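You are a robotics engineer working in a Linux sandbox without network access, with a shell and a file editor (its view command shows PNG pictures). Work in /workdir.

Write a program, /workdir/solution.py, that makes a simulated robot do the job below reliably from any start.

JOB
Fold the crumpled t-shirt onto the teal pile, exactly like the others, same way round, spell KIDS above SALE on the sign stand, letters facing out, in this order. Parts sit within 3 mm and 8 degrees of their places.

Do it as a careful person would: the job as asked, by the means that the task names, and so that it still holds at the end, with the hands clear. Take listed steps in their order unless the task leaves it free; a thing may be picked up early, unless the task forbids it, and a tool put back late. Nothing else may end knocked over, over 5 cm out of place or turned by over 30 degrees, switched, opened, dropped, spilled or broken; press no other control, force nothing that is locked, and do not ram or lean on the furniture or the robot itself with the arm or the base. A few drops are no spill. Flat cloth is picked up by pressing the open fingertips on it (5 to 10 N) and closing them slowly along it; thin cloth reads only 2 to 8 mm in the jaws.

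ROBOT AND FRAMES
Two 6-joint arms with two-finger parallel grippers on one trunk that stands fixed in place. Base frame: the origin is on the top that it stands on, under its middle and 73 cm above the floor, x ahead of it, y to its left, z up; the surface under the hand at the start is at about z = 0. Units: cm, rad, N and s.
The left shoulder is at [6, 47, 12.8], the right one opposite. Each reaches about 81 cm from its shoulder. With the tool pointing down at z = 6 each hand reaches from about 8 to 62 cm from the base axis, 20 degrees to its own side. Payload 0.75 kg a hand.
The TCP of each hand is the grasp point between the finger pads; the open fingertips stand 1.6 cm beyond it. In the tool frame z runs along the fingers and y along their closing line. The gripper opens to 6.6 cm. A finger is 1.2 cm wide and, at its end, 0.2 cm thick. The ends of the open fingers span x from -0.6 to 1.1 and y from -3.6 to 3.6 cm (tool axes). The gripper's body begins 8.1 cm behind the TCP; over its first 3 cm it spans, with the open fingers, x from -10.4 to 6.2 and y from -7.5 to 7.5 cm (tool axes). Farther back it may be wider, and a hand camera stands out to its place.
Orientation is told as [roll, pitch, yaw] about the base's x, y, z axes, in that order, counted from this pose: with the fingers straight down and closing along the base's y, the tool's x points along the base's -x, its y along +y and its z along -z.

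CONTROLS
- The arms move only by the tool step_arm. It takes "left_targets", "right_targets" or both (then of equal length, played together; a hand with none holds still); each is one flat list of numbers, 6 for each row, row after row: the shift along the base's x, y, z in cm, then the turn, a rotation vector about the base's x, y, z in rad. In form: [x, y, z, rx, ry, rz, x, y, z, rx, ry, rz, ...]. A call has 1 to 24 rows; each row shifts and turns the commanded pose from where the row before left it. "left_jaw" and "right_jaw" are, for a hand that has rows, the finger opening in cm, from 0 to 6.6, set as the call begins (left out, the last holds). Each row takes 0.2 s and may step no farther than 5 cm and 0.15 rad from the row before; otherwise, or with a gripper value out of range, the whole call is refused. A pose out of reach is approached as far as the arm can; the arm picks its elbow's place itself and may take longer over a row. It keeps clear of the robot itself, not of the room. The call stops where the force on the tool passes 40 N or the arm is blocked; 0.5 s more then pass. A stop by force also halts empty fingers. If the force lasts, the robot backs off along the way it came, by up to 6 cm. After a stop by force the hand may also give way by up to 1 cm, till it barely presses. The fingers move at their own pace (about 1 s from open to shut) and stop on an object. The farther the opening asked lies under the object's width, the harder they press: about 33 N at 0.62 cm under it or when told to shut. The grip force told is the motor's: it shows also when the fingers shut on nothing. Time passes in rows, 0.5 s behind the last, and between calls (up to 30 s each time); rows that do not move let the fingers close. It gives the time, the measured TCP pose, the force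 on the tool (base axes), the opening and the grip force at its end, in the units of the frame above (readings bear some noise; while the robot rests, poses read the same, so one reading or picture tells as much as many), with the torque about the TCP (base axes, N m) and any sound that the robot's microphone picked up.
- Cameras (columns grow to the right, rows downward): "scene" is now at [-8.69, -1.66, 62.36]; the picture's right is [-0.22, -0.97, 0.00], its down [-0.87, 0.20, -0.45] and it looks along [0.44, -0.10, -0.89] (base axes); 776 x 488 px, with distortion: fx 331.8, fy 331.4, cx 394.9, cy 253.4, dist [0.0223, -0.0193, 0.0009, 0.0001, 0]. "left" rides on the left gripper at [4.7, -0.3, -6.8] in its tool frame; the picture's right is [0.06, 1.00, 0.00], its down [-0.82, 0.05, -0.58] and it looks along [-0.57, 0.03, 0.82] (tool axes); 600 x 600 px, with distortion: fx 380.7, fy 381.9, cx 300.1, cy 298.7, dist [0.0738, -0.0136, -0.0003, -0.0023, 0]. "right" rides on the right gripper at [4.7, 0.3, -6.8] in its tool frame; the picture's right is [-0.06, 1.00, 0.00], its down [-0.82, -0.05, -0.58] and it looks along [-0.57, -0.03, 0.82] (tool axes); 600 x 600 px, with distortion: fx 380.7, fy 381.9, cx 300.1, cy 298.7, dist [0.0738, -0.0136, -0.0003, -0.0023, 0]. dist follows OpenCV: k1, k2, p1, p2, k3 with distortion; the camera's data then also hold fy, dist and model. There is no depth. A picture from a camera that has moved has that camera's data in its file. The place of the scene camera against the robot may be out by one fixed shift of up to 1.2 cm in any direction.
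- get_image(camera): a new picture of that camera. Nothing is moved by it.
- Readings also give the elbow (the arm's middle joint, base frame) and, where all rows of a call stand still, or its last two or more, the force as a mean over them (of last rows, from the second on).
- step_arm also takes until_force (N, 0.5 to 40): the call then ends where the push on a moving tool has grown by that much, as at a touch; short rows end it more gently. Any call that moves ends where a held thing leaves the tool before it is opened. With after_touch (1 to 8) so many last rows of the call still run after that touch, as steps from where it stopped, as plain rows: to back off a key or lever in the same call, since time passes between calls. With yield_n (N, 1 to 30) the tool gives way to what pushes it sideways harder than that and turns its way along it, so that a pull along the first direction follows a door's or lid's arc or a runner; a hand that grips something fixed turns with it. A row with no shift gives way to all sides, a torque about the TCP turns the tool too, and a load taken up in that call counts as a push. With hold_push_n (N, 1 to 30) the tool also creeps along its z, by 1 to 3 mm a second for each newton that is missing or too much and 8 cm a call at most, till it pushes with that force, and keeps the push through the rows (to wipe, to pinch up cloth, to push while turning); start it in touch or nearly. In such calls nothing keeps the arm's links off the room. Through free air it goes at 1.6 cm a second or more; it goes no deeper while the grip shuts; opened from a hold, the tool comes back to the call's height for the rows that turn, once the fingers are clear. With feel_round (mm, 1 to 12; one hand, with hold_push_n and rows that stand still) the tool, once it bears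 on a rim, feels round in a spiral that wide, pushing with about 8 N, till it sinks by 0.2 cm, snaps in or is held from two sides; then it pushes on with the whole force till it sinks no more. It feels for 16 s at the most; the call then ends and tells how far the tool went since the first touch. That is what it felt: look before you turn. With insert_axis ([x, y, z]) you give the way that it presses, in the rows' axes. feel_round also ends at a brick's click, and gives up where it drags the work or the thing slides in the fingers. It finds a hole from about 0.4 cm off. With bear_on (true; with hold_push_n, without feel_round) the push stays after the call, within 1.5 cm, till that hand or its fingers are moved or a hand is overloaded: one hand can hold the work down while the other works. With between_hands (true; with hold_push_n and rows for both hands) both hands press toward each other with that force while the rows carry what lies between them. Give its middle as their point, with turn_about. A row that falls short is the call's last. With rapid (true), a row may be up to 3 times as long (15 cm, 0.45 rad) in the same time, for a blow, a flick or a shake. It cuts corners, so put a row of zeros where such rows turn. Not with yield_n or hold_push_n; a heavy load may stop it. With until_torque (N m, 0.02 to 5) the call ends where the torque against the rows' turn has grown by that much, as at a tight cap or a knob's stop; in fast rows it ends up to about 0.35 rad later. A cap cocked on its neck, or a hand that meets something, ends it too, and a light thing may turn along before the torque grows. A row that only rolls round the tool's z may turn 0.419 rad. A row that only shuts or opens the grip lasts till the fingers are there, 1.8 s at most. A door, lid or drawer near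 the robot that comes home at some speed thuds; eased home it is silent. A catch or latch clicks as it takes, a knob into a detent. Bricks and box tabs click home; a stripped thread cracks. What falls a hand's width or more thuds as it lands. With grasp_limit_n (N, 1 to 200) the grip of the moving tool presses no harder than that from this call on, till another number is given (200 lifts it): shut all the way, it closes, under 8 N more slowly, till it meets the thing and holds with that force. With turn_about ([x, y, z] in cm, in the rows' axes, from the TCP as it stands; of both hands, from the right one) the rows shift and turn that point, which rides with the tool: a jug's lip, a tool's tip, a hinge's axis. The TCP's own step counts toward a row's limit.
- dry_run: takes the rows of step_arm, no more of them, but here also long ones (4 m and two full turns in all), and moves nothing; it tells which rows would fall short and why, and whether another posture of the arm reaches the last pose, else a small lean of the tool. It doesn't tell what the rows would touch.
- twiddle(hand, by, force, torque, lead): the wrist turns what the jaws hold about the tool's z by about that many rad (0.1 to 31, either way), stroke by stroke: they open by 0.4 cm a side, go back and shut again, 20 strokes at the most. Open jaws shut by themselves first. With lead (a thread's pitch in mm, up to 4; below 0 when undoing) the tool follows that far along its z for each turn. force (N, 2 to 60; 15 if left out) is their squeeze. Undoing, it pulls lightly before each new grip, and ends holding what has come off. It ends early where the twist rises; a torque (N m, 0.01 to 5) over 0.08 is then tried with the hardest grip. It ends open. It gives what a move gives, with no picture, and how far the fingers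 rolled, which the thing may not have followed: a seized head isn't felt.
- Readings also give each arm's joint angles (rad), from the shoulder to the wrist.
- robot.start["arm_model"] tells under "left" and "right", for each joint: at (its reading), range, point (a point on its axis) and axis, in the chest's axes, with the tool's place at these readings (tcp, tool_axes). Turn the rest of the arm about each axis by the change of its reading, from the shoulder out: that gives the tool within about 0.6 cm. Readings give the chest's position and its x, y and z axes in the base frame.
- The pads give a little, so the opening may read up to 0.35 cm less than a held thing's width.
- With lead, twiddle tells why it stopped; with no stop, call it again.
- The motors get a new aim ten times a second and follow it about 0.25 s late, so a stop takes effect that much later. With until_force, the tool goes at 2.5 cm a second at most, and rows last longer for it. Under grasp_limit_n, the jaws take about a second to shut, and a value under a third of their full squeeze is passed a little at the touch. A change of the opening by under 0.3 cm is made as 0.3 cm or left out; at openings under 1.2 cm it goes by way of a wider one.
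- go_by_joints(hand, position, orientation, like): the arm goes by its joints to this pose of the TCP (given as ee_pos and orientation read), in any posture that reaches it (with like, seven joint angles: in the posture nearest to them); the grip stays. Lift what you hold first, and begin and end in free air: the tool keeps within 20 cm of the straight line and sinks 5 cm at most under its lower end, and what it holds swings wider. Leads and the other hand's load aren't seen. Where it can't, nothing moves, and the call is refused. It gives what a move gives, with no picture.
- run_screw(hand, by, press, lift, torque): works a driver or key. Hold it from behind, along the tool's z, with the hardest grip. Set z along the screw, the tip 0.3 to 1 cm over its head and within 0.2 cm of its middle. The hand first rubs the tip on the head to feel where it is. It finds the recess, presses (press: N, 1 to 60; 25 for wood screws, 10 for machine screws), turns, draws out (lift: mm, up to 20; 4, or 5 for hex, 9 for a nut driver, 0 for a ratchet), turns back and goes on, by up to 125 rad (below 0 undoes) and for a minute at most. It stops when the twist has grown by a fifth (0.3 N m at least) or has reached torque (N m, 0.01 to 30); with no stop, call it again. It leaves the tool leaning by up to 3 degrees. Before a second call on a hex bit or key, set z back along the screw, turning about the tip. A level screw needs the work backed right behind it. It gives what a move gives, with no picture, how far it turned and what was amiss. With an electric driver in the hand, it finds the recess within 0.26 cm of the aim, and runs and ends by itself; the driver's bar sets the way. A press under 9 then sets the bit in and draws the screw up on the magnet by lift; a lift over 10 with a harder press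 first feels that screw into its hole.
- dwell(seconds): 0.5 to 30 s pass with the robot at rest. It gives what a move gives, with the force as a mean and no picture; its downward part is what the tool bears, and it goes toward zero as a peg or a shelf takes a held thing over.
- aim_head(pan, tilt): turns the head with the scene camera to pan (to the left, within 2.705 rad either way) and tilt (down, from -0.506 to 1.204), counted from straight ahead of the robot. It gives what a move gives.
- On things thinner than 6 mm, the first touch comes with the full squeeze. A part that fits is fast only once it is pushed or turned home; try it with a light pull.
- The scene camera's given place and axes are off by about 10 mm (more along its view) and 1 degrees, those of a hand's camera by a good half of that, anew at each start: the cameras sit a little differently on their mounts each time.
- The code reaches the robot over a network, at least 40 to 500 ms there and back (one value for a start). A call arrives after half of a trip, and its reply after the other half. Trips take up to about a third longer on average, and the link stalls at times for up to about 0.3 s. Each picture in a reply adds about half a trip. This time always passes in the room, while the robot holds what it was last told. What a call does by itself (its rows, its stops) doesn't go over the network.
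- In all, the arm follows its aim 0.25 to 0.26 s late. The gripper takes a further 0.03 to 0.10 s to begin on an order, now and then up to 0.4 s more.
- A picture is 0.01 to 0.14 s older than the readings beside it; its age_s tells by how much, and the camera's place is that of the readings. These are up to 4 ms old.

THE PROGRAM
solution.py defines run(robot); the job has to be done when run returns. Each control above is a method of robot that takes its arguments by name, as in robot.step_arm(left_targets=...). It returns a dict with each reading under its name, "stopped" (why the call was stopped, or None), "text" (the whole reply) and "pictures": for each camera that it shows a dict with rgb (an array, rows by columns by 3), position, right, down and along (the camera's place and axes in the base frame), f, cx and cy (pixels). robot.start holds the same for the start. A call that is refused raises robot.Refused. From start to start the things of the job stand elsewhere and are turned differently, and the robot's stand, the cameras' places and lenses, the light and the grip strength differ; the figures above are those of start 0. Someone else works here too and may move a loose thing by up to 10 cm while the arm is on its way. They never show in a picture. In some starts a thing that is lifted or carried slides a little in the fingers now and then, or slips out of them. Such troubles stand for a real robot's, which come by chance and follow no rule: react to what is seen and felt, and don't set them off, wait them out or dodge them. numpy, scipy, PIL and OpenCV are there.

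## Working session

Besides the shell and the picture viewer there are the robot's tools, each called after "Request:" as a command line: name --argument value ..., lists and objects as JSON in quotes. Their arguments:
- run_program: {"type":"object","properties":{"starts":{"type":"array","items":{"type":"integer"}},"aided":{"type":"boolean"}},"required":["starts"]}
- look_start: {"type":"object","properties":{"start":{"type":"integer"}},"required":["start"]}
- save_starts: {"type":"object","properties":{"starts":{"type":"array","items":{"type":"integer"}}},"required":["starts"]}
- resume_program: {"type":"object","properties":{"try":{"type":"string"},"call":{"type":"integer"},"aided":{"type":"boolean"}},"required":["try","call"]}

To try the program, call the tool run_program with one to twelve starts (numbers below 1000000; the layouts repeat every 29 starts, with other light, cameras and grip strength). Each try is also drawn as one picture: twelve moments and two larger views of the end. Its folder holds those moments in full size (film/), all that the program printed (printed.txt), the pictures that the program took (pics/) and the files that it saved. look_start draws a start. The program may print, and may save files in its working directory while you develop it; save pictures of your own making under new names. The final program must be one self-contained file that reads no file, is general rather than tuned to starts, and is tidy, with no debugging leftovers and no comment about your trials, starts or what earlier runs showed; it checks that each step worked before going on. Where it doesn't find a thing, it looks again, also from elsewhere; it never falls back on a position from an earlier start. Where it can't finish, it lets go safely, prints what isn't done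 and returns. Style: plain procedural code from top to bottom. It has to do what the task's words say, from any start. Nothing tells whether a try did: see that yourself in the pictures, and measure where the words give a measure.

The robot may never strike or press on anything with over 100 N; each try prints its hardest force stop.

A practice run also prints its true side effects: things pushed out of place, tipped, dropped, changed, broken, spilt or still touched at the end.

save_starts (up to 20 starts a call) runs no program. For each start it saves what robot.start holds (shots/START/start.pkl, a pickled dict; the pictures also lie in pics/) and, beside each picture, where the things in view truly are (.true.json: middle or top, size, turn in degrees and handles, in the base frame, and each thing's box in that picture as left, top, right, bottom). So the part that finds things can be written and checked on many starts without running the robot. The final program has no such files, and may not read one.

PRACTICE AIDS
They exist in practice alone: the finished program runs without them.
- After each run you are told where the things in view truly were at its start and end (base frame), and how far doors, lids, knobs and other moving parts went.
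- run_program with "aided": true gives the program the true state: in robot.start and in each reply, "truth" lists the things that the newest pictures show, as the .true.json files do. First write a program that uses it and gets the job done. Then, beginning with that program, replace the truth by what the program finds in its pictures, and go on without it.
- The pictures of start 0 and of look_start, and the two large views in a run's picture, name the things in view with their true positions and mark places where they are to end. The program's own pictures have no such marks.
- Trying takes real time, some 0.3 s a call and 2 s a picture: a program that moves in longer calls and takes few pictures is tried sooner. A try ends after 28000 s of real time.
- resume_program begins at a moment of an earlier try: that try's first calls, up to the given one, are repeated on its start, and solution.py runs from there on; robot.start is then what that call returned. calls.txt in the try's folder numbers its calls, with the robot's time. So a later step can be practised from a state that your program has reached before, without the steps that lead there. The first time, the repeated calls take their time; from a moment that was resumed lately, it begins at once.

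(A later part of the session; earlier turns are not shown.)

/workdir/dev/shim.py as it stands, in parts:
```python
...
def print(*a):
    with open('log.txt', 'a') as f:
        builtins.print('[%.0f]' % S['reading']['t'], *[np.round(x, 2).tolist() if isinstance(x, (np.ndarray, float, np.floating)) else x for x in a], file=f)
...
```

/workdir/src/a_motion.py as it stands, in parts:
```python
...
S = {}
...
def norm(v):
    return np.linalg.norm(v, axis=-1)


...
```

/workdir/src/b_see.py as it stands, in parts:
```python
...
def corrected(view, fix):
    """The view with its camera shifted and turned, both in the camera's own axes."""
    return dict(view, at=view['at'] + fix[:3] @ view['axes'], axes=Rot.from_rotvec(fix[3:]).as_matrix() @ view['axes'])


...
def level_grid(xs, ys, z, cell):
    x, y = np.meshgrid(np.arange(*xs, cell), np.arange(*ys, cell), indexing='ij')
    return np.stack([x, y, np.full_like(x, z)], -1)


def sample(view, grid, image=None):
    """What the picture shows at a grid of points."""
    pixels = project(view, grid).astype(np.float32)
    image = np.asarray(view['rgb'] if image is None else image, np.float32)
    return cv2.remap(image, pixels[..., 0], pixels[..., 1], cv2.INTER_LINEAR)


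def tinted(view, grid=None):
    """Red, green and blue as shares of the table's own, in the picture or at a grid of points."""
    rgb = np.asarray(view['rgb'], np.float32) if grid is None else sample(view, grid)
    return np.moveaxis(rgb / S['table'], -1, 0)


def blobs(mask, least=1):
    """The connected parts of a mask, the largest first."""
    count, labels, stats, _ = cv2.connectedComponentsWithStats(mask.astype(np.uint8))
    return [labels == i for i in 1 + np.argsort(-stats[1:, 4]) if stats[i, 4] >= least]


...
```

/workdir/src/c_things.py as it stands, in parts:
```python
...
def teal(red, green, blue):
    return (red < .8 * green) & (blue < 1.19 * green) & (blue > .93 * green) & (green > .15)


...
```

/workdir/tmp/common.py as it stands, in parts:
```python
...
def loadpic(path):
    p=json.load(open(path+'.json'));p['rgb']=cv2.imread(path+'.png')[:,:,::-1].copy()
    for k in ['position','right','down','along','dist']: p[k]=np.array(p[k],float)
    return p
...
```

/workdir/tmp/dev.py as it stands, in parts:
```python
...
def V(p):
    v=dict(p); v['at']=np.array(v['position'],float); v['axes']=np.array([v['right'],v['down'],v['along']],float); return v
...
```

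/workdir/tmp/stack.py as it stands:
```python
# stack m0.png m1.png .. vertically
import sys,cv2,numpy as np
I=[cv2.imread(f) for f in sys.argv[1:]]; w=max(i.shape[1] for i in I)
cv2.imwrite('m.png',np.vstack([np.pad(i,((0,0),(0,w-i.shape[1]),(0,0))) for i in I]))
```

```bash
cd /workdir && cat src/f_fold.py; for f in dev/shim.py dev/r1.py dev/st3.py dev/p0.py dev/p1.py dev/p2.py dev/p5.py build.sh; do echo "#### $f"; cat $f; done
```

```text
# ---------------------------------------------------------------- folding the shirt

HALF = 8.6
SHOULDERS = 5.6


def in_frame(frame, hand, x, y, z, roll=0, lean=0):
    """A hand's pose on its own side of a frame's x axis, rolled and leaning toward that axis."""
    side = SIDE[hand]
    return np.r_[placed([x, side * y, z], frame), frame[3] - side * roll, turned([0, -side * lean], frame[3])]


def mirrored(frame, points):
    return {h: [tip_at(h, in_frame(frame, h, *point)) for point in points] for h in HANDS}


def fold_hem_corners(frame):
    """Brings the held corners of the hem in toward the middle, and lets go."""
    ways = {}
    for h in HANDS:
        x, y, _ = abs(local(fingertip(h), frame))
        radius, roll = y - HALF + .4, -SIDE[h] * (S['aim'][h][3] - frame[3])
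        ways[h] = [tip_at(h, in_frame(frame, h, x - t / 6, y - radius * (1 - np.cos(t)), 2 + .85 * radius * np.sin(t), roll, min(.65, t / 3)))
                   for t in np.arange(1, 7) * PI / 6]
    carry(ways, step=2.5)
    settle(HANDS, tries=1)
    show('over', *HANDS) #dbg
    hold(HANDS, 1, 1.8)
    rise(HANDS, 8, step=2)
    let_go(HANDS, 3)


def fold_sleeve(hand, frame):
    """Takes a sleeve by its outer edge and lays it across the back."""
    side = SIDE[hand]
    inward = turned([0, -side], frame[3])
    for attempt in range(4):
        start = outline(own_cells(shirt_cells(), frame), side, 14) - 2.4 - .2 * attempt
        if not nip({hand: in_frame(frame, hand, 14, start + 2, 0, 0, .05 + .04 * attempt)}, 4, 8, {hand: 2 * inward}):
            break
        let_go([hand])
    else:
        raise Trouble('the sleeve cannot be picked up')
    radius = start - HALF - .35
    arc = [in_frame(frame, hand, 13 + np.cos(t), start - radius * (1 - np.cos(t)), .4 + t / 2.5 + radius * np.sin(t)) - [0, 0, 0, 0, t / 6.5, 0]
           for t in np.arange(1, 9) * PI / 8]
    carry({hand: [tip_at(hand, pose) for pose in arc]}, step=3)
    settle([hand], .4, 1)
    for _ in range(2):
        own = own_cells(shirt_cells(), frame)
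        excess = np.mean([outline(own, side, x) for x in range(10, 17)]) - HALF - .2
        print('excess', hand, excess) #dbg
        if excess < .3:
            break
        carry({hand: [S['aim'][hand] + np.r_[min(1.7 * excess, 4) * inward, 0, 0, 0, 0]]}, step=1.5)
    show('over', hand) #dbg
    hold([hand], 1, 1.6)
    move(hand, S['aim'][hand] + np.r_[1.5 * inward, 4, 0, 0, 0], step=1.5)
    let_go([hand], 3)


def side_edges(frame, x):
    own = own_cells(shirt_cells(), frame)
    print('outline', np.round([[outline(own, s, x) for x in range(2, 48, 4)] for s in (1, -1)], 1), np.percentile(own[abs(own[:, 1]) < 8, 0], [.5, 99.5])) #dbg
    return np.array([outline(own, side, x, 1.5) for side in (1, -1)])


def nip_sides(frame, x, roll, least, under=(99, 99)):
    """Takes both side edges with all that lies under them. Gives the frame between the hands and half their distance."""
    edges = side_edges(frame, x)
    inner = np.minimum(edges - 3.3, np.subtract(under, 2.5))
    jaw = np.clip(max(edges - inner) + 1.7, 5, OPEN)
    follow(mirrored(frame, [(x + 4 * np.sign(roll), 14, 13, roll, .3)]))
    hands = HANDS
    for attempt in range(3):
        middles = dict(zip(HANDS, edges + 1 - jaw / 2))
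        slides = {h: turned([0, SIDE[h] * np.clip(y - .4 * attempt - middles[h], -jaw / 2, 0)], frame[3]) for h, y in zip(HANDS, inner)}
        nip({h: in_frame(frame, h, x, middles[h], 0, roll, .2) for h in hands}, jaw, 8, slides)
        hands = [h for h in hands if width(h) < least]
        if not hands:
            ys = [local(fingertip(h), frame)[1] for h in HANDS]
            return shifted(frame, [0, np.mean(ys), 0]), (ys[0] - ys[1]) / 2 + 1
        hold(hands, 1, 3)
        follow({h: [in_frame(frame, h, x, middles[h] + 1, 8, roll, .2)] for h in hands}, step=2)
    raise Trouble('the folded edges cannot be picked up')


def release_sides(frame, x, half, z):
    send({h: in_frame(upright(0, 0, 0, frame[3]), h, 0, -.4, .5) * [1, 1, 1, 0, 0, 0] for h in HANDS}, 3.2)
    hold(HANDS, 2)
    S['aim'].update({h: measured(h) for h in HANDS})
    follow(mirrored(frame, [(x, half + 3, z + 3.2, 0, .7), (x, 14, z + 10, 0, .6)]), step=2)
    park()


def fold_across(frame, length):
    """Turns the collar's half over onto the hem's half, like a page."""
    middle, half = nip_sides(frame, SHOULDERS, PI, .2)
    radius = (length + 3.5 - 2 * SHOULDERS) / 2
    page = [(SHOULDERS + radius * along, half, up * (radius - 1) + .6 + 1.5 * along, roll, lean)
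            for along, up, roll, lean in ((.08, .2, PI - .3, .5), (.3, .5, PI - .9, .75), (.62, .8, PI - 1.3, .75), (1, .98, PI / 2, .75),
                                          (1.4, .74, 1.2, .75), (1.76, .38, .6, .75), (2, 0, 0, .75))]
    carry(mirrored(middle, page), step=2.5)
    settle(HANDS, tries=1)
    show('over', *HANDS); look('scene') #dbg
    release_sides(middle, *page[-1][:3])


def push_pile(side, goal):
    """Slides the pile to a goal, from its left or its right, by its lowest edge."""
    pile = S['pile']
    run = norm((goal - pile)[:2]) / 3
    a, d = pile[:2], goal[:2]
    b, c = a - side * run * unit(pile[3] + PI / 2), d + side * run * unit(goal[3] + PI / 2)
    way = [upright(*((1 - t) ** 3 * a + 3 * t * (1 - t) * ((1 - t) * b + t * c) + t ** 3 * d), 0,
                   bearing(side * ((1 - t) ** 2 * (b - a) + 2 * t * (1 - t) * (c - b) + t * t * (d - c))) + PI / 2) for t in np.linspace(0, 1, 9)]
    poses = [np.r_[placed([0, side * y, z], p), p[3] + side * PI / 2, turned([0, -side * .45], p[3])]
             for p, y, z in [(pile, 13, 14), (pile, 13, 2.6)] + [(p, 10.2, 2.6) for p in way] + [(goal, 13, 3), (goal, 14, 14)]]
    rise([LEFT], 16)
    move(LEFT, poses[0], jaw=OPEN)
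    move(LEFT, poses[1], step=2.5)
    settle([LEFT], tries=1)
    for _ in range(5):
        ahead = [pose for pose in poses[2:-2] if side * (S['aim'][LEFT][1] - pose[1]) > .5]
        if not ahead or move(LEFT, *ahead, step=1.8):
            break
        move(LEFT, S['aim'][LEFT] + [0, side, .3, 0, 0, 0])
    else:
        raise Trouble('the pile does not slide')
    show('pushed', LEFT) #dbg
    move(LEFT, *poses[-2:], step=2.5)
    park([LEFT])
    S['pile'] = goal


def lay_on_pile(frame, length, under):
    """Hangs the folded shirt by its open end and lays it on the pile, beginning with the fold."""
    own = own_cells(shirt_cells(), frame)
    fold = np.percentile(own[abs(own[:, 1]) < 8, 0], .5) - .7
    x = length - 3.4
    middle, half = nip_sides(frame, x, 0, .45, under)
    radius, start = x - fold, (fold - length - 3) / 2
    lift = [(fold + radius * np.cos(t), half, .6 + radius * np.sin(t), t, min(.8, .1 + t)) for t in np.arange(1, 5) * PI / 8]
    carry(mirrored(middle, lift + [(fold, half, radius + 7.5, PI / 2, 1)]), step=2.5)
    carry(mirrored(S['pile'], [(start + .5, half, radius + 7.5, PI / 2, 1)]), step=2.5)
    settle(HANDS, tries=1)
    show('hang', *HANDS); look('scene'); truth('teal t-shirt') #dbg
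    lay = [(start + radius * along, half, 6.2 + (radius - 2.5) * up, roll, lean)
           for along, up, roll, lean in ((.03, 1.02, PI / 2, 1), (.36, .86, 1.2, .9), (.64, .64, .8, .9), (.86, .36, .4, .9), (1, 0, 0, .7))]
    carry(mirrored(S['pile'], lay), step=2)
    settle(HANDS, tries=1)
    show('laid', *HANDS); look('scene') #dbg
    release_sides(S['pile'], start + radius, half, 6.2)


def fold_shirt(frame, length):
    fold_hem_corners(frame)
    for hand in HANDS:
        fold_sleeve(hand, frame)
    own = own_cells(shirt_cells(), frame)
    hem = placed([length, (outline(own, 1, length - 4) - outline(own, -1, length - 4)) / 2, 0], frame)
    neck = placed([*neck_of(own).mean(0), 0], frame)
    frame, length = upright(*neck, bearing(hem - neck)), norm(hem - neck) - .5
    print('frame', frame[:4], length); truth('teal t-shirt') #dbg
    under = side_edges(frame, length - 3.4)
    fold_across(frame, length)
    truth('teal t-shirt') #dbg
    push_pile(1, upright(min(S['pile'][0], 32), placed([length - 10, 0, 0], frame)[1] + 24, 0, 0))
    S['pile'] = find(lambda view: see_pile(view, 10), 'the pile')
    print('pile', S['pile']); truth('folded teal t-shirt') #dbg
    lay_on_pile(frame, length, under)
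    truth('teal t-shirt', 'folded teal t-shirt') #dbg
#### dev/shim.py


import builtins, pickle, time
class Late(Exception): pass
def print(*a):
    with open('log.txt', 'a') as f:
        builtins.print('[%.0f]' % S['reading']['t'], *[np.round(x, 2).tolist() if isinstance(x, (np.ndarray, float, np.floating)) else x for x in a], file=f)
log = print
_send = send
def send(rows, jaw=None, **options):
    if S['reading']['t'] > S.get('until', 1e9):
        raise Late
    r = _send(rows, jaw, **options)
    extra = [l.split('can: ')[-1][:70] for l in r['text'].split('\n') if 'out of reach' in l or 'sound' in l]
    if r['stopped'] and 'force' in r['stopped']:
        builtins.print(r['text'], file=open('stops.txt', 'a'))
    if r['stopped'] or extra:
        log('STOP', (r['stopped'] or '').replace('the force on the tool passed its limit', 'F').split('(the readings')[0], extra, *[measured(h) for h in rows])
    return r
def show(tag, *hs):
    r = S['reading']
    for h in hs:
        log(tag, h, measured(h), 'w', r[h + '_width'], 'F', r[h + '_wrist_force'], 'aim', S['aim'][h][:3])
def truth(*names):
    T = S['robot'].get_image(camera='scene').get('truth') or []
    for t in T:
        if t['name'] in names:
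            log('TRUE', t['name'][:6], {k: v for k, v in t.items() if k not in ('name', 'size', 'box', 'foot_top_z')})
    return T
def init(robot):
    S.update(robot=robot, reading=robot.start, aim={}, fix={})
    S['aim'].update({h: measured(h) for h in HANDS})
def dump(name='S.pkl'):
    pickle.dump({k: v for k, v in S.items() if k not in ('robot', 'reading', 'aim')}, open(name, 'wb'))
#### dev/r1.py

def run(robot):
    init(robot)
    calibrate()
    home = S['pile'] = find(see_pile, 'the pile')
    S['lane'] = np.clip(find(see_tray, 'the tray')[:, 1].max() + 22, -4, 0)
    odd = int(S['fix']['scene'][0] * 1000) % 2
    S['variant'] = {LEFT: odd, RIGHT: 1 - odd}
    print('pile', S['pile'], 'lane', S['lane'], S['variant'])
    dump()
    try:
        carry_stand(STAND_ASIDE, (20, 23), 5.5)
        S['until'] = 330
        frame, length = spread_shirt()
        S['until'] = 1e9
        truth('teal t-shirt')
        fold_sides(frame, length)
        truth('teal t-shirt')
        fold_across(frame)
        truth('teal t-shirt')
        lay_on_pile(frame)
        truth('teal t-shirt', 'folded teal t-shirt')
        push_pile(-1, home)
        truth('teal t-shirt', 'folded teal t-shirt')
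    except (Trouble, Late) as t:
        print('TROUBLE', repr(t))
#### dev/st3.py

STATE = {'fix': {'scene': np.array([0.3878711448178249, 1.9283349289367975, -0.819165392550195, -0.01773815026119293, 0.015176636268760323, 0.0032946037846617138]), 'left': np.array([-0.12244426336187199, 0.3699474552868257, -0.3001606607457653, 0.0010968013329942007, -0.00072765723816527, 0.002667861376339073]), 'right': np.array([-0.3699923107728807, 0.2741267826677809, -0.2373072525292411, 0.0014422143862348486, 0.0012975029016652855, 0.005524719046193761])}, 'table': np.array([158.0, 151.99365234375, 142.6865234375]), 'pile': np.array([32.63651914626491, 45.923399246704335, 0.0, 0.02700617283950635, 0.0, 0.0]), 'lane': -4.0}
#### dev/p0.py

FRAME, LENGTH = upright(15.79, -8.26, 0, .1), 41.4

def turn_page(x, path, roll=PI):
    middle, half = nip_sides(FRAME, x, roll, .2)
    end = LENGTH + 3 - x
    page = [(px if px > 0 else end + px, half - 1 + extra, *rest) for px, extra, *rest in path]
    k = len(page) // 2
    carry(mirrored(middle, page[:k + 1]), step=2.5)
    look('scene')
    carry(mirrored(FRAME, page[k + 1:]), step=2.5)
    settle(HANDS, tries=1)
    show('over', *HANDS); look('scene')
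    release_sides(FRAME, *page[-1][:3])
    side_edges(FRAME, 30); truth('teal t-shirt')
#### dev/p1.py

def run(robot):
    init(robot); S.update(STATE); dump()
    turn_page(4.2, [(5, .8, 3.5, PI - .4, .5), (8, 1, 9, PI - 1.1, .75), (14, 1, 14, PI / 2, .75), (23, 1, 17, PI / 2, .75), (-9, -.5, 16, PI / 2, .75), (-4, -1, 12.5, PI / 2, .75),
                    (-1.5, .3, 8, 1.4, .75), (-.3, 1.7, 4.5, 1.2, .75), (0, 1.7, 3.8, .5, .75), (0, 1.6, 3.2, -.1, .75)])
#### dev/p2.py

FRAME, LENGTH = upright(15.79, -8.26, 0, .1), 41.4

def run(robot):
    init(robot); S.update(STATE); dump()
    x, end = LENGTH - 2.4, 5.2
    middle, half = nip_sides(FRAME, x, 0, .2)
    page = [(x + (end - x) * along, half + .6, z, roll, lean)
            for along, z, roll, lean in ((.03, 3.5, .3, .5), (.14, 9, .9, .75), (.3, 13, 1.3, .75), (.5, 15, PI / 2, .75), (.72, 12.5, 1.9, .75), (.9, 7.5, PI - .7, .65), (1, 3.2, PI - .2, .4))]
    carry(mirrored(middle, page[:4]), step=2.5)
    look('scene')
    carry(mirrored(shifted(FRAME, [0, -.2, 0]), page[4:]), step=2.5)
    settle(HANDS, tries=1)
    show('over', *HANDS); look('scene')
    send({h: in_frame(upright(0, 0, 0, FRAME[3]), h, 0, -.4, .5) * [1, 1, 1, 0, 0, 0] for h in HANDS}, 3.2)
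    hold(HANDS, 2)
    S['aim'].update({h: measured(h) for h in HANDS})
    follow(mirrored(FRAME, [(end, half + 2.5, 7, PI - .2, .4), (end + 5, 14, 14, PI - .6, .4)]), step=2)
    park()
    side_edges(FRAME, 30); truth('teal t-shirt')
#### dev/p5.py

FRAME, LENGTH = upright(15.79, -8.26, 0, .1), 41.4

def run(robot):
    init(robot); S.update(STATE); dump()
    frame = FRAME; S['pile'] = upright(25.7, -5.7, 0, .05)
    fold = 22.75
    pile = S['pile']
    x = fold + 2.6
    middle, half = nip_sides(frame, x, 0, .4)
    half += .5
    carry(mirrored(middle, [(x + 1, half, 3.5, -.3, .5), (x + 2.5, half, 8, -.8, .75), (x + 1.5, half, 12.5, -.9, .75)]), step=2)
    carry(mirrored(pile, [(7, half, 13, -.9, .75)]), step=2)
    truth('folded teal t-shirt', 'teal t-shirt')
    carry(mirrored(pile, [(0, half, 13, -.8, .75)]), step=2)
    truth('folded teal t-shirt', 'teal t-shirt')
    carry(mirrored(pile, [(-4.5, half, 10.5, -.6, .75), (-7.4, half, 6.6, 0, .75)]), step=2)
    settle(HANDS, tries=1)
    show('laid', *HANDS); look('scene')
    release_sides(pile, -7.4, half, 6.4)
    truth('teal t-shirt', 'folded teal t-shirt')
#### build.sh
#!/bin/sh
# usage: build.sh [dev scripts]
cd /workdir
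if [ -n "$1" ]; then cat src/[a-y]_*.py dev/shim.py > solution.py; for f in "$@"; do cat dev/$f.py >> solution.py; done; else cat src/*.py | grep -v '#dbg' > solution.py; fi
python -m py_compile solution.py
```

```bash
cd /workdir; cat dev/p3.py dev/p4.py; cat tmp/dev.py tmp/tops2.py tmp/lg.sh tmp/topz.py; ls runs | tail -30
```

```text
FRAME, LENGTH = upright(15.79, -8.26, 0, .1), 41.4

def run(robot):
    init(robot); S.update(STATE); dump()
    frame = FRAME
    push_pile(1, upright(min(S['pile'][0], 32), placed([12, 0, 0], frame)[1] + 24, 0, 0))
    S['pile'] = find(lambda view: see_pile(view, 10), 'the pile')
    print('pile', S['pile']); truth('folded teal t-shirt')
    own = own_cells(shirt_cells(), frame)
    fold = np.percentile(own[abs(own[:, 1]) < 8, 0], 99.5) - .7
    x = 6.6
    middle, half = nip_sides(frame, x, PI, .4)
    half += .7
    radius, start = fold - x, -fold / 2 + .5
    lift = [(fold - radius * np.cos(t), half, .6 + radius * np.sin(t), PI - t, min(.8, .1 + t)) for t in np.arange(1, 5) * PI / 8]
    carry(mirrored(middle, lift + [(fold, half, radius + 7.5, PI / 2, 1)]), step=2.5)
    carry(mirrored(S['pile'], [(start + .5, half, radius + 7.5, PI / 2, 1)]), step=2.5)
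    settle(HANDS, tries=1)
    show('hang', *HANDS); look('scene'); truth('teal t-shirt')
    lay = [(start + radius * along, half, 6.6 + (radius - 2.5) * up, roll, lean)
           for along, up, roll, lean in ((.03, 1.02, PI / 2, 1), (.36, .88, 1.2, .9), (.64, .68, .8, .9), (.86, .4, .4, .9), (1, 0, 0, .7))]
    carry(mirrored(S['pile'], lay), step=2)
    settle(HANDS, tries=1)
    show('laid', *HANDS); look('scene')
    release_sides(S['pile'], start + radius, half, 6.6)
    truth('teal t-shirt', 'folded teal t-shirt')

def run(robot):
    init(robot); S.update(STATE); dump()
    S['pile'] = upright(32.34, 16.44, 0, .07)
    S['aim'] = {h: np.r_[S['aim'][h][:3], .07 - SIDE[h] * PI / 2, S['aim'][h][4:]] for h in HANDS}
    fold, x, half = 23.24, 6.6, 9.5
    radius, start = fold - x, -fold / 2 + .5
    carry(mirrored(S['pile'], [(start + .5, half, radius + 7.5, PI / 2, 1)]), step=2.5)
    settle(HANDS, tries=1)
    show('hang', *HANDS); truth('teal t-shirt'); look(LEFT); look(RIGHT)
    lay = [(start + radius * along, half, 6.6 + (radius - 2.5) * up, roll, lean)
           for along, up, roll, lean in ((0, .8, PI / 2, 1), (.3, .76, PI / 2, 1), (.6, .6, PI / 2, 1), (.85, .33, 1.5, .9), (.98, .06, 1.4, .8), (1, .03, .6, .75), (1, 0, -.1, .7))]
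    carry(mirrored(S['pile'], lay[:1]), step=2)
    truth('teal t-shirt'); look(RIGHT)
    carry(mirrored(S['pile'], lay[1:5]), step=2)
    truth('teal t-shirt')
    carry(mirrored(S['pile'], lay[5:]), step=2)
    settle(HANDS, tries=1)
    show('laid', *HANDS); look('scene')
    release_sides(S['pile'], start + radius, half, 6.6)
    truth('teal t-shirt', 'folded teal t-shirt')
import sys,glob,json,pickle
from common import save,grid,loadpic
for f in sorted(glob.glob('/workdir/src/[a-y]_*.py')): exec(open(f).read())
S.update(aim={},fix={})
def V(p):
    v=dict(p); v['at']=np.array(v['position'],float); v['axes']=np.array([v['right'],v['down'],v['along']],float); return v
def data(s,run='026'): return pickle.load(open(f'/workdir/runs/{run}_start{s}/data.pkl','rb'))
def flip(im): return np.ascontiguousarray(np.clip(im,0,255).astype(np.uint8)[::-1,::-1])
STARTS=[0,1,2,3,4,6,10,14,20,22,24,28]
np.set_printoptions(precision=2,suppress=True,linewidth=200)
def overlay(v,solid,pose,hidden=(),g=.6,k=1):
    im=cv2.resize((255*(v['rgb']/255.)**g).astype(np.uint8),None,fx=k,fy=k,interpolation=cv2.INTER_CUBIC)
    P,_=visible_edges(solid,local(v['at'],pose))
    for u in project(v,placed(P,pose)): cv2.circle(im,tuple(int(t) for t in (u+.5)*k),1,(0,255,0),-1)
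    for h in hidden: cv2.polylines(im,[cv2.convexHull((project(v,h)*k).astype(np.int32))],True,(255,255,0))
    return im
# usage: tops2.py res x0,x1,y0,y1 ncols RUN:start:i,j,k ...   (corrected camera, 10 cm ticks)
import sys,glob
from dev import *
res=float(sys.argv[1]); x0,x1,y0,y1=[float(v) for v in sys.argv[2].split(',')]; n=int(sys.argv[3]); rows=[]
for a in sys.argv[4:]:
    run,s,idx=a.split(':',2); d=f'/workdir/runs/{run}_start{s}'
    fs=sorted(glob.glob(d+'/pics/*scene.png'),key=lambda f:int(f.split('/')[-1].split('_')[0]))
    num=lambda f:int(f.split('/')[-1].split('_')[0])
    fs=eval('fs['+idx+']') if ':' in idx else [f for f in fs if num(f) in eval('['+idx+']')]
    try: fix=pickle.load(open(d+'/S.pkl','rb'))['fix']['scene']
    except FileNotFoundError: fix=np.zeros(6)
    last=-9
    for f in fs:
        skip=':' in idx and num(f)==last+1; last=num(f)
        if skip: continue
        v=corrected(V(loadpic(f[:-4])),fix); im=flip(sample(v,level_grid((x0,x1),(y0,y1),.4,res)))
        H,W=im.shape[:2]
        for x in range(-100,100,10):
            for y in range(-100,100,10): cv2.circle(im,(int(W-1-(y-y0)/res),int(H-1-(x-x0)/res)),1,(255,0,0) if y else (255,255,255),-1)
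        cv2.putText(im,f'{s}:{num(f)}',(2,12),0,.45,(255,255,0)); rows.append(im)
save('m',grid(rows,min(n,len(rows))))
cut -c1-400 /workdir/runs/$1/log.txt | grep -v "${2:-down}" | sed "s/ aim.*//; s/, /,/g; s/'corners.*top_z/top_z/; s/'open_share.*//" | cut -c1-${3:-175}
ls /workdir/runs/$1/pics | grep png | sed 's/_scene.png//; s/.png//' | tr '\n' ' '
# usage: topz.py z res x0,x1,y0,y1 ncols RUN:start:i,j
import sys
src=open('tops2.py').read().replace('sys.argv[1]','sys.argv[2]').replace("sys.argv[2].split","sys.argv[3].split").replace('int(sys.argv[3])','int(sys.argv[4])').replace('sys.argv[4:]','sys.argv[5:]').replace(',.4,res',',float(sys.argv[1]),res')
exec(src)
029_start10
029_start12
029_start14
029_start17
029_start20
029_start24
029_start28
029_start3
029_start5
029_start7
030_start3
031_start3
032_start3
033_start3
034_start3
035_start3
036_start3
037_start3
038_start3
039_start3
040_start3
041_start3
042_start3
043_start3
044_start3
045_start3
046_start3
047_start3
048_start3
049_start3
```

```bash
cd /workdir/tmp && for r in 045 046 049; do echo "== $r"; sh lg.sh ${r}_start3; done
```

```text
== 045
[379] outline [[9.0,9.3,9.1,9.0,8.7,8.9,8.8,8.4,8.2,8.1,7.2,0.0],[10.1,10.1,9.7,9.1,8.6,8.3,8.1,8.6,8.8,8.5,7.2,0.0]] [0.78,43.32]
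[392] nip left [19.53,-1.01,2.57,-3.05,0.01,-0.19] w 0.36 F [-1.6,5.5,4.5]
[392] nip right [20.52,-15.3,1.92,3.25,-0.05,0.19] w 0.31 F [-1.2,-4.6,7.3]
[404] over left [54.61,5.07,4.33,0.2,0.06,-0.72] w 0.34 F [-7.7,4.2,0.3]
[404] over right [56.59,-13.64,4.07,0.01,-0.1,0.73] w 0.34 F [-3.8,-0.8,-0.7]
[411] outline [[0.0,0.0,0.0,0.0,0.0,0.0,10.7,10.5,10.6,10.8,10.4,9.6],[0.0,0.0,0.0,0.0,0.0,0.0,10.5,10.0,9.5,9.7,10.2,9.6]] [23.45,45.93]
290 291 301 304 309 310 == 046
[423] STOP stopped in row 22 (left hand): F at 40 N  [] [31.64,29.42,2.56,1.43,-0.08,-0.41]
[427] STOP stopped in row 9 (left hand): F at 40 N  [] [28.94,21.13,2.59,1.44,-0.07,-0.43]
[429] STOP stopped in row 6 (left hand): F at 40 N  [] [28.01,17.2,2.66,1.49,-0.05,-0.45]
[432] STOP stopped in row 8 (left hand): F at 40 N  [] [26.49,11.4,2.7,1.57,-0.02,-0.44]
[435] pushed left [24.27,3.67,2.64,1.69,0.05,-0.44] w 6.61 F [-1.7,4.1,0.2]
[441] TRUE teal t {'centre': [48.1,-4.3,1.5],top_z': 4.3,'own_corners': [[54.6,-3.0,1.1],[50.5,-4.5,0.8],[54.2,-8.4,2.5],[48.4,1.6,1.0]],'lies_open': 0.3,'neck': [59.5,-3.1,0.
312 313 331 == 049
[441] outline [[0.0,0.0,0.0,0.0,0.0,0.0,10.7,10.5,10.6,10.8,10.4,9.6],[0.0,0.0,0.0,0.0,0.0,0.0,10.5,10.0,9.5,9.7,10.2,9.6]] [25.19,45.96]
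[450] nip left [40.41,2.24,3.0,0.11,0.04,-0.19] w 0.5 F [-3.7,5.6,5.6]
[450] nip right [41.75,-13.53,2.46,0.09,-0.01,0.2] w 0.7 F [-4.7,-4.7,5.5]
[455] TRUE teal t {'centre': [36.5,-4.4,6.4],top_z': 14.5,'own_corners': [[40.0,-3.4,0.8],[37.6,-6.0,4.2],[41.2,-9.2,2.6],[36.2,1.9,5.0]],'lies_open': 0.24,'neck': [45.6,-2.3,
[455] TRUE folded {'centre': [25.5,-5.6,3.1],'yaw': -87.0,'tilt': 0}
[455] TRUE folded {'centre': [26.0,-5.9,1.0],'yaw': -87.0,'tilt': 0}
[456] TRUE teal t {'centre': [30.6,-4.6,7.9],top_z': 14.7,'own_corners': [[36.3,-3.2,5.4],[32.3,-6.0,5.9],[37.0,-9.4,6.1],[30.5,1.7,6.7]],'lies_open': 0.25,'neck': [38.8,-2.7,
[456] TRUE folded {'centre': [25.5,-5.6,3.1],'yaw': -87.0,'tilt': 0}
[456] TRUE folded {'centre': [26.0,-5.9,1.0],'yaw': -87.0,'tilt': 0}
[459] laid left [17.72,4.03,7.84,0.06,0.04,-0.75] w 0.45 F [0.7,-1.0,1.5]
[459] laid right [18.71,-16.13,7.77,0.05,-0.04,0.75] w 0.62 F [0.6,0.2,2.3]
[466] TRUE teal t {'centre': [24.7,-4.7,5.5],top_z': 8.0,'own_corners': [[31.2,-2.8,5.1],[27.2,-5.8,4.9],[31.6,-9.0,6.2],[24.8,1.5,5.4]],'lies_open': 0.32,'neck': [35.9,-1.8,4
334 335 343 345 348 353 
```

```bash
cd /workdir/tmp && python topz.py 1 0.1 10,66,-26,18 3 045:3:310 046:3:331 && cp m.png m0.png && python topz.py 5.3 0.1 10,66,-26,18 3 049:3:348,353 && cp m.png m1.png && python stack.py m0.png m1.png; cat ../runs/049_start3/printed.txt | tail -30 | cut -c1-1200
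```

```text
(no output)
```

View /workdir/tmp/m.png

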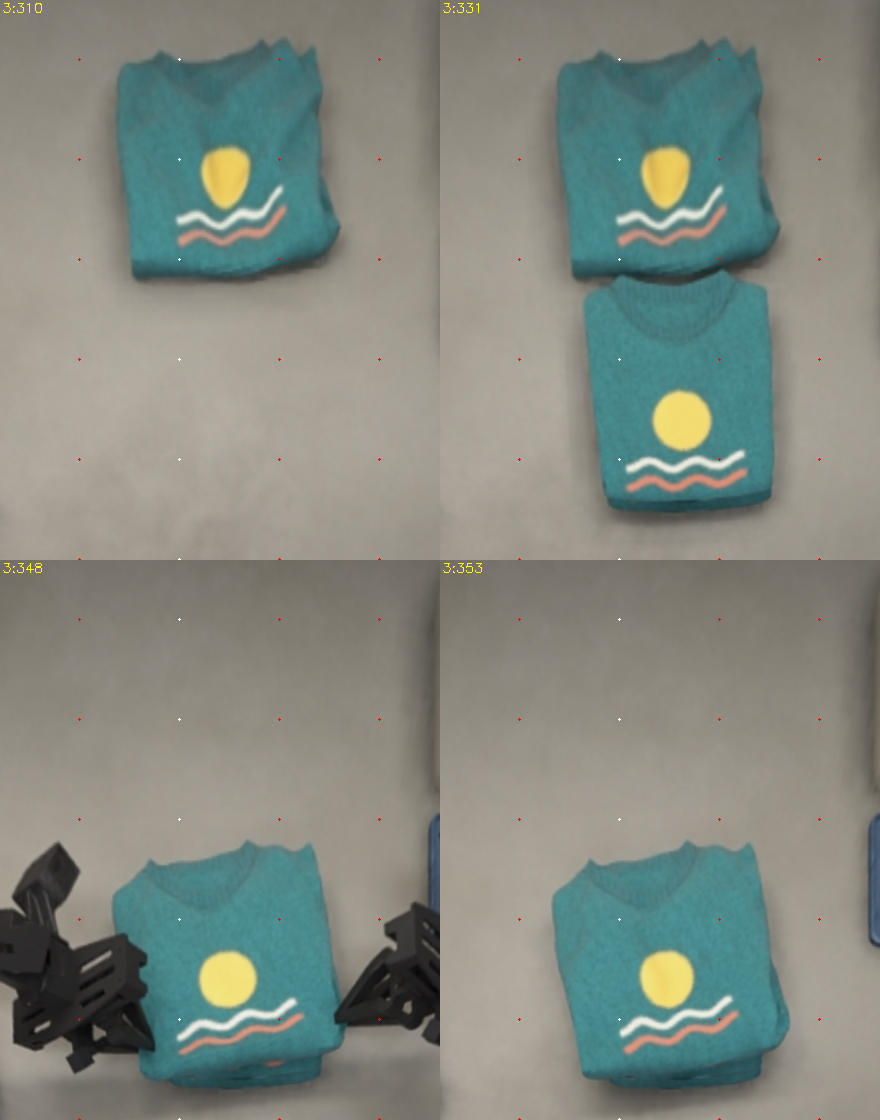

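```bash
cd /workdir/tmp && cat > t3.py <<'EOF'
from dev import *
import os
def pic(run,s,n):
    d=f'/workdir/runs/{run}_start{s}'
    P=pickle.load(open(d+'/S.pkl','rb')); S['table']=P['table']; S['pile']=P['pile']
    f=[f for f in glob.glob(d+'/pics/*scene.png') if int(f.split('/')[-1].split('_')[0])==n][0]
    v=corrected(V(loadpic(f[:-4])),P['fix']['scene'])
    globals()['VIEW']=v
    import dev; dev.look=lambda c: v
    return v
def print_pose(v,near,z):
    grid = level_grid((near[0]-13,near[0]+11), (near[1]-11,near[1]+11), z, .1)
    red, green, blue = tinted(v, grid)
    cloth = teal(red, green, blue)
    bright = green > 1.25 * np.median(green[cloth])
    suns = blobs(bright & (blue < .75 * green), 900)
    if not suns: return None
    sun = grid[suns[0], :2].mean(0)
    inside=binary_fill_holes(cv2.morphologyEx(np.uint8(cloth), cv2.MORPH_CLOSE, np.ones((15, 15))))
    waves = blobs(bright & inside & (blue > .85 * green) & (red > .7 * green) & (norm(grid[..., :2] - sun) < 8.5), 300)
    if not waves: return sun,None
    w=grid[waves[0],:2]
    return sun, -np.polyfit(w[:,1],w[:,0],1)[0], suns[0].sum(), waves[0].sum(), np.ptp(w[:,1]), sun-w.mean(0)
if __name__=='__main__':
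  for a in [('046',3,331,(25.7,-5.7),4.2),('046',3,331,(49,-5),1.5),('049',3,348,(25.7,-5.7),5.6),('049',3,353,(25.7,-5.7),5.6),('048',3,351,(25.7,-5.7),5.6),('045',3,310,(32.6,45.9),4.2)]:
    print(a,print_pose(pic(*a[:3]),*a[3:]))
  for s in range(29):
    st=pickle.load(open(f'/workdir/shots/{s}/start.pkl','rb')); v=V(st['pictures']['scene'])
    S['table']=np.median(sample(v, level_grid((10, 60), (-20, 20), 0, 1)), (0, 1))
    T=json.load(open(glob.glob(f'/workdir/shots/{s}/pics/*scene.true.json')[0]))
    T=T if isinstance(T,list) else T['things']
    p=[t for t in T if t['name'].startswith('folded')]
    tub=[(t['centre'][:2],t['size'][:2]) for t in T if 'tub' in t['name'] and t['centre'][1]>0]
    if not p: print(s,'none'); continue
    p=max(p,key=lambda t:t['centre'][2]); r=print_pose(v,p['centre'],4.2)
    print(s,p['centre'],round(np.radians(p['yaw']+90),3),r and (r[0]-p['centre'][:2],r[1] and round(r[1]-np.radians(p['yaw']+90),3),*r[2:4]),tub)
EOF
python t3.py; grep -h "TRUE teal" ../runs/049_start3/log.txt | tail -1
```

```text
('046', 3, 331, (25.7, -5.7), 4.2) (array([22.17, -5.95]), np.float64(0.06425358598292882), np.int64(2339), np.int64(976), np.float64(11.30000000000016), array([4.05, 0.31]))
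('046', 3, 331, (49, -5), 1.5) (array([47.89, -4.6 ]), np.float64(0.2085349610312418), np.int64(2175), np.int64(1189), np.float64(10.59999999999996), array([3.82, 0.54]))
('049', 3, 348, (25.7, -5.7), 5.6) (array([23.81, -4.8 ]), np.float64(0.2424915207277768), np.int64(2359), np.int64(1113), np.float64(11.800000000000168), array([3.96, 0.91]))
('049', 3, 353, (25.7, -5.7), 5.6) (array([23.88, -4.74]), np.float64(0.237363481551995), np.int64(2253), np.int64(1037), np.float64(11.20000000000016), array([3.89, 0.77]))
('048', 3, 351, (25.7, -5.7), 5.6) (array([21.39, -5.38]), np.float64(0.2814194440519037), np.int64(2074), np.int64(1062), np.float64(11.000000000000156), array([3.61, 0.95]))
('045', 3, 310, (32.6, 45.9), 4.2) (array([28.28, 45.36]), np.float64(0.049530470291115056), np.int64(2534), np.int64(1062), np.float64(11.600000000000165), array([ 4.11, -0.09]))
0 none
1 none
2 none
3 [31.9, 46.6, 3.1] 0.035 (array([-2.32, -2.64]), np.float64(0.01), np.int64(2438), np.int64(981)) [([56.5, 42.0], [29.0, 22.0])]
4 [32.0, 41.8, 3.1] 0.017 (array([-5.32,  0.62]), np.float64(0.014), np.int64(2533), np.int64(950)) [([59.9, 34.8], [29.0, 22.0])]
5 none
6 [31.7, 41.2, 3.1] 0.087 (array([-4.31, -0.77]), np.float64(0.0), np.int64(2524), np.int64(1042)) [([61.2, 32.3], [29.0, 22.0])]
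7 [32.3, 42.5, 3.1] 0.017 (array([-4.26, -2.22]), np.float64(0.007), np.int64(2403), np.int64(931)) [([60.3, 36.1], [29.0, 22.0])]
8 none
9 none
10 none
11 none
12 none
13 [32.1, 45.9, 3.1] -0.07 (array([-2.1 , -0.06]), np.float64(0.007), np.int64(2675), np.int64(1117)) [([59.6, 36.6], [29.0, 22.0])]
14 none
15 none
16 [32.1, 41.2, 3.1] 0.017 (array([-1.54,  0.42]), np.float64(0.011), np.int64(2609), np.int64(1063)) [([58.0, 33.0], [29.0, 22.0])]
17 none
18 [31.3, 40.5, 3.1] 0.157 (array([-3.61, -0.34]), np.float64(0.004), np.int64(2471), np.int64(1053)) [([58.6, 36.0], [29.0, 22.0])]
19 none
20 none
21 none
22 none
23 none
24 [32.5, 41.0, 3.1] 0.14 (array([-7.87, -1.39]), np.float64(-0.004), np.int64(2411), np.int64(925)) [([62.4, 32.4], [29.0, 22.0])]
25 none
26 [31.2, 39.7, 3.1] -0.052 (array([-3.41, -0.21]), np.float64(0.005), np.int64(2389), np.int64(903)) [([60.8, 36.2], [29.0, 22.0])]
27 none
28 [33.2, 40.6, 3.1] -0.035 (array([-5.27, -2.17]), np.float64(0.009), np.int64(2231), np.int64(804)) [([60.1, 34.8], [29.0, 22.0])]
[466] TRUE teal t {'centre': [24.7, -4.7, 5.5], 'corners': [[32.6, 7.2, 4.1], [13.8, 4.4, 6.4], [17.2, -16.0, 6.8], [36.7, -12.6, 5.8]], 'top_z': 8.0, 'own_corners': [[31.2, -2.8, 5.1], [27.2, -5.8, 4.9], [31.6, -9.0, 6.2], [24.8, 1.5, 5.4]], 'lies_open': 0.32, 'neck': [35.9, -1.8, 4.4]}
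```

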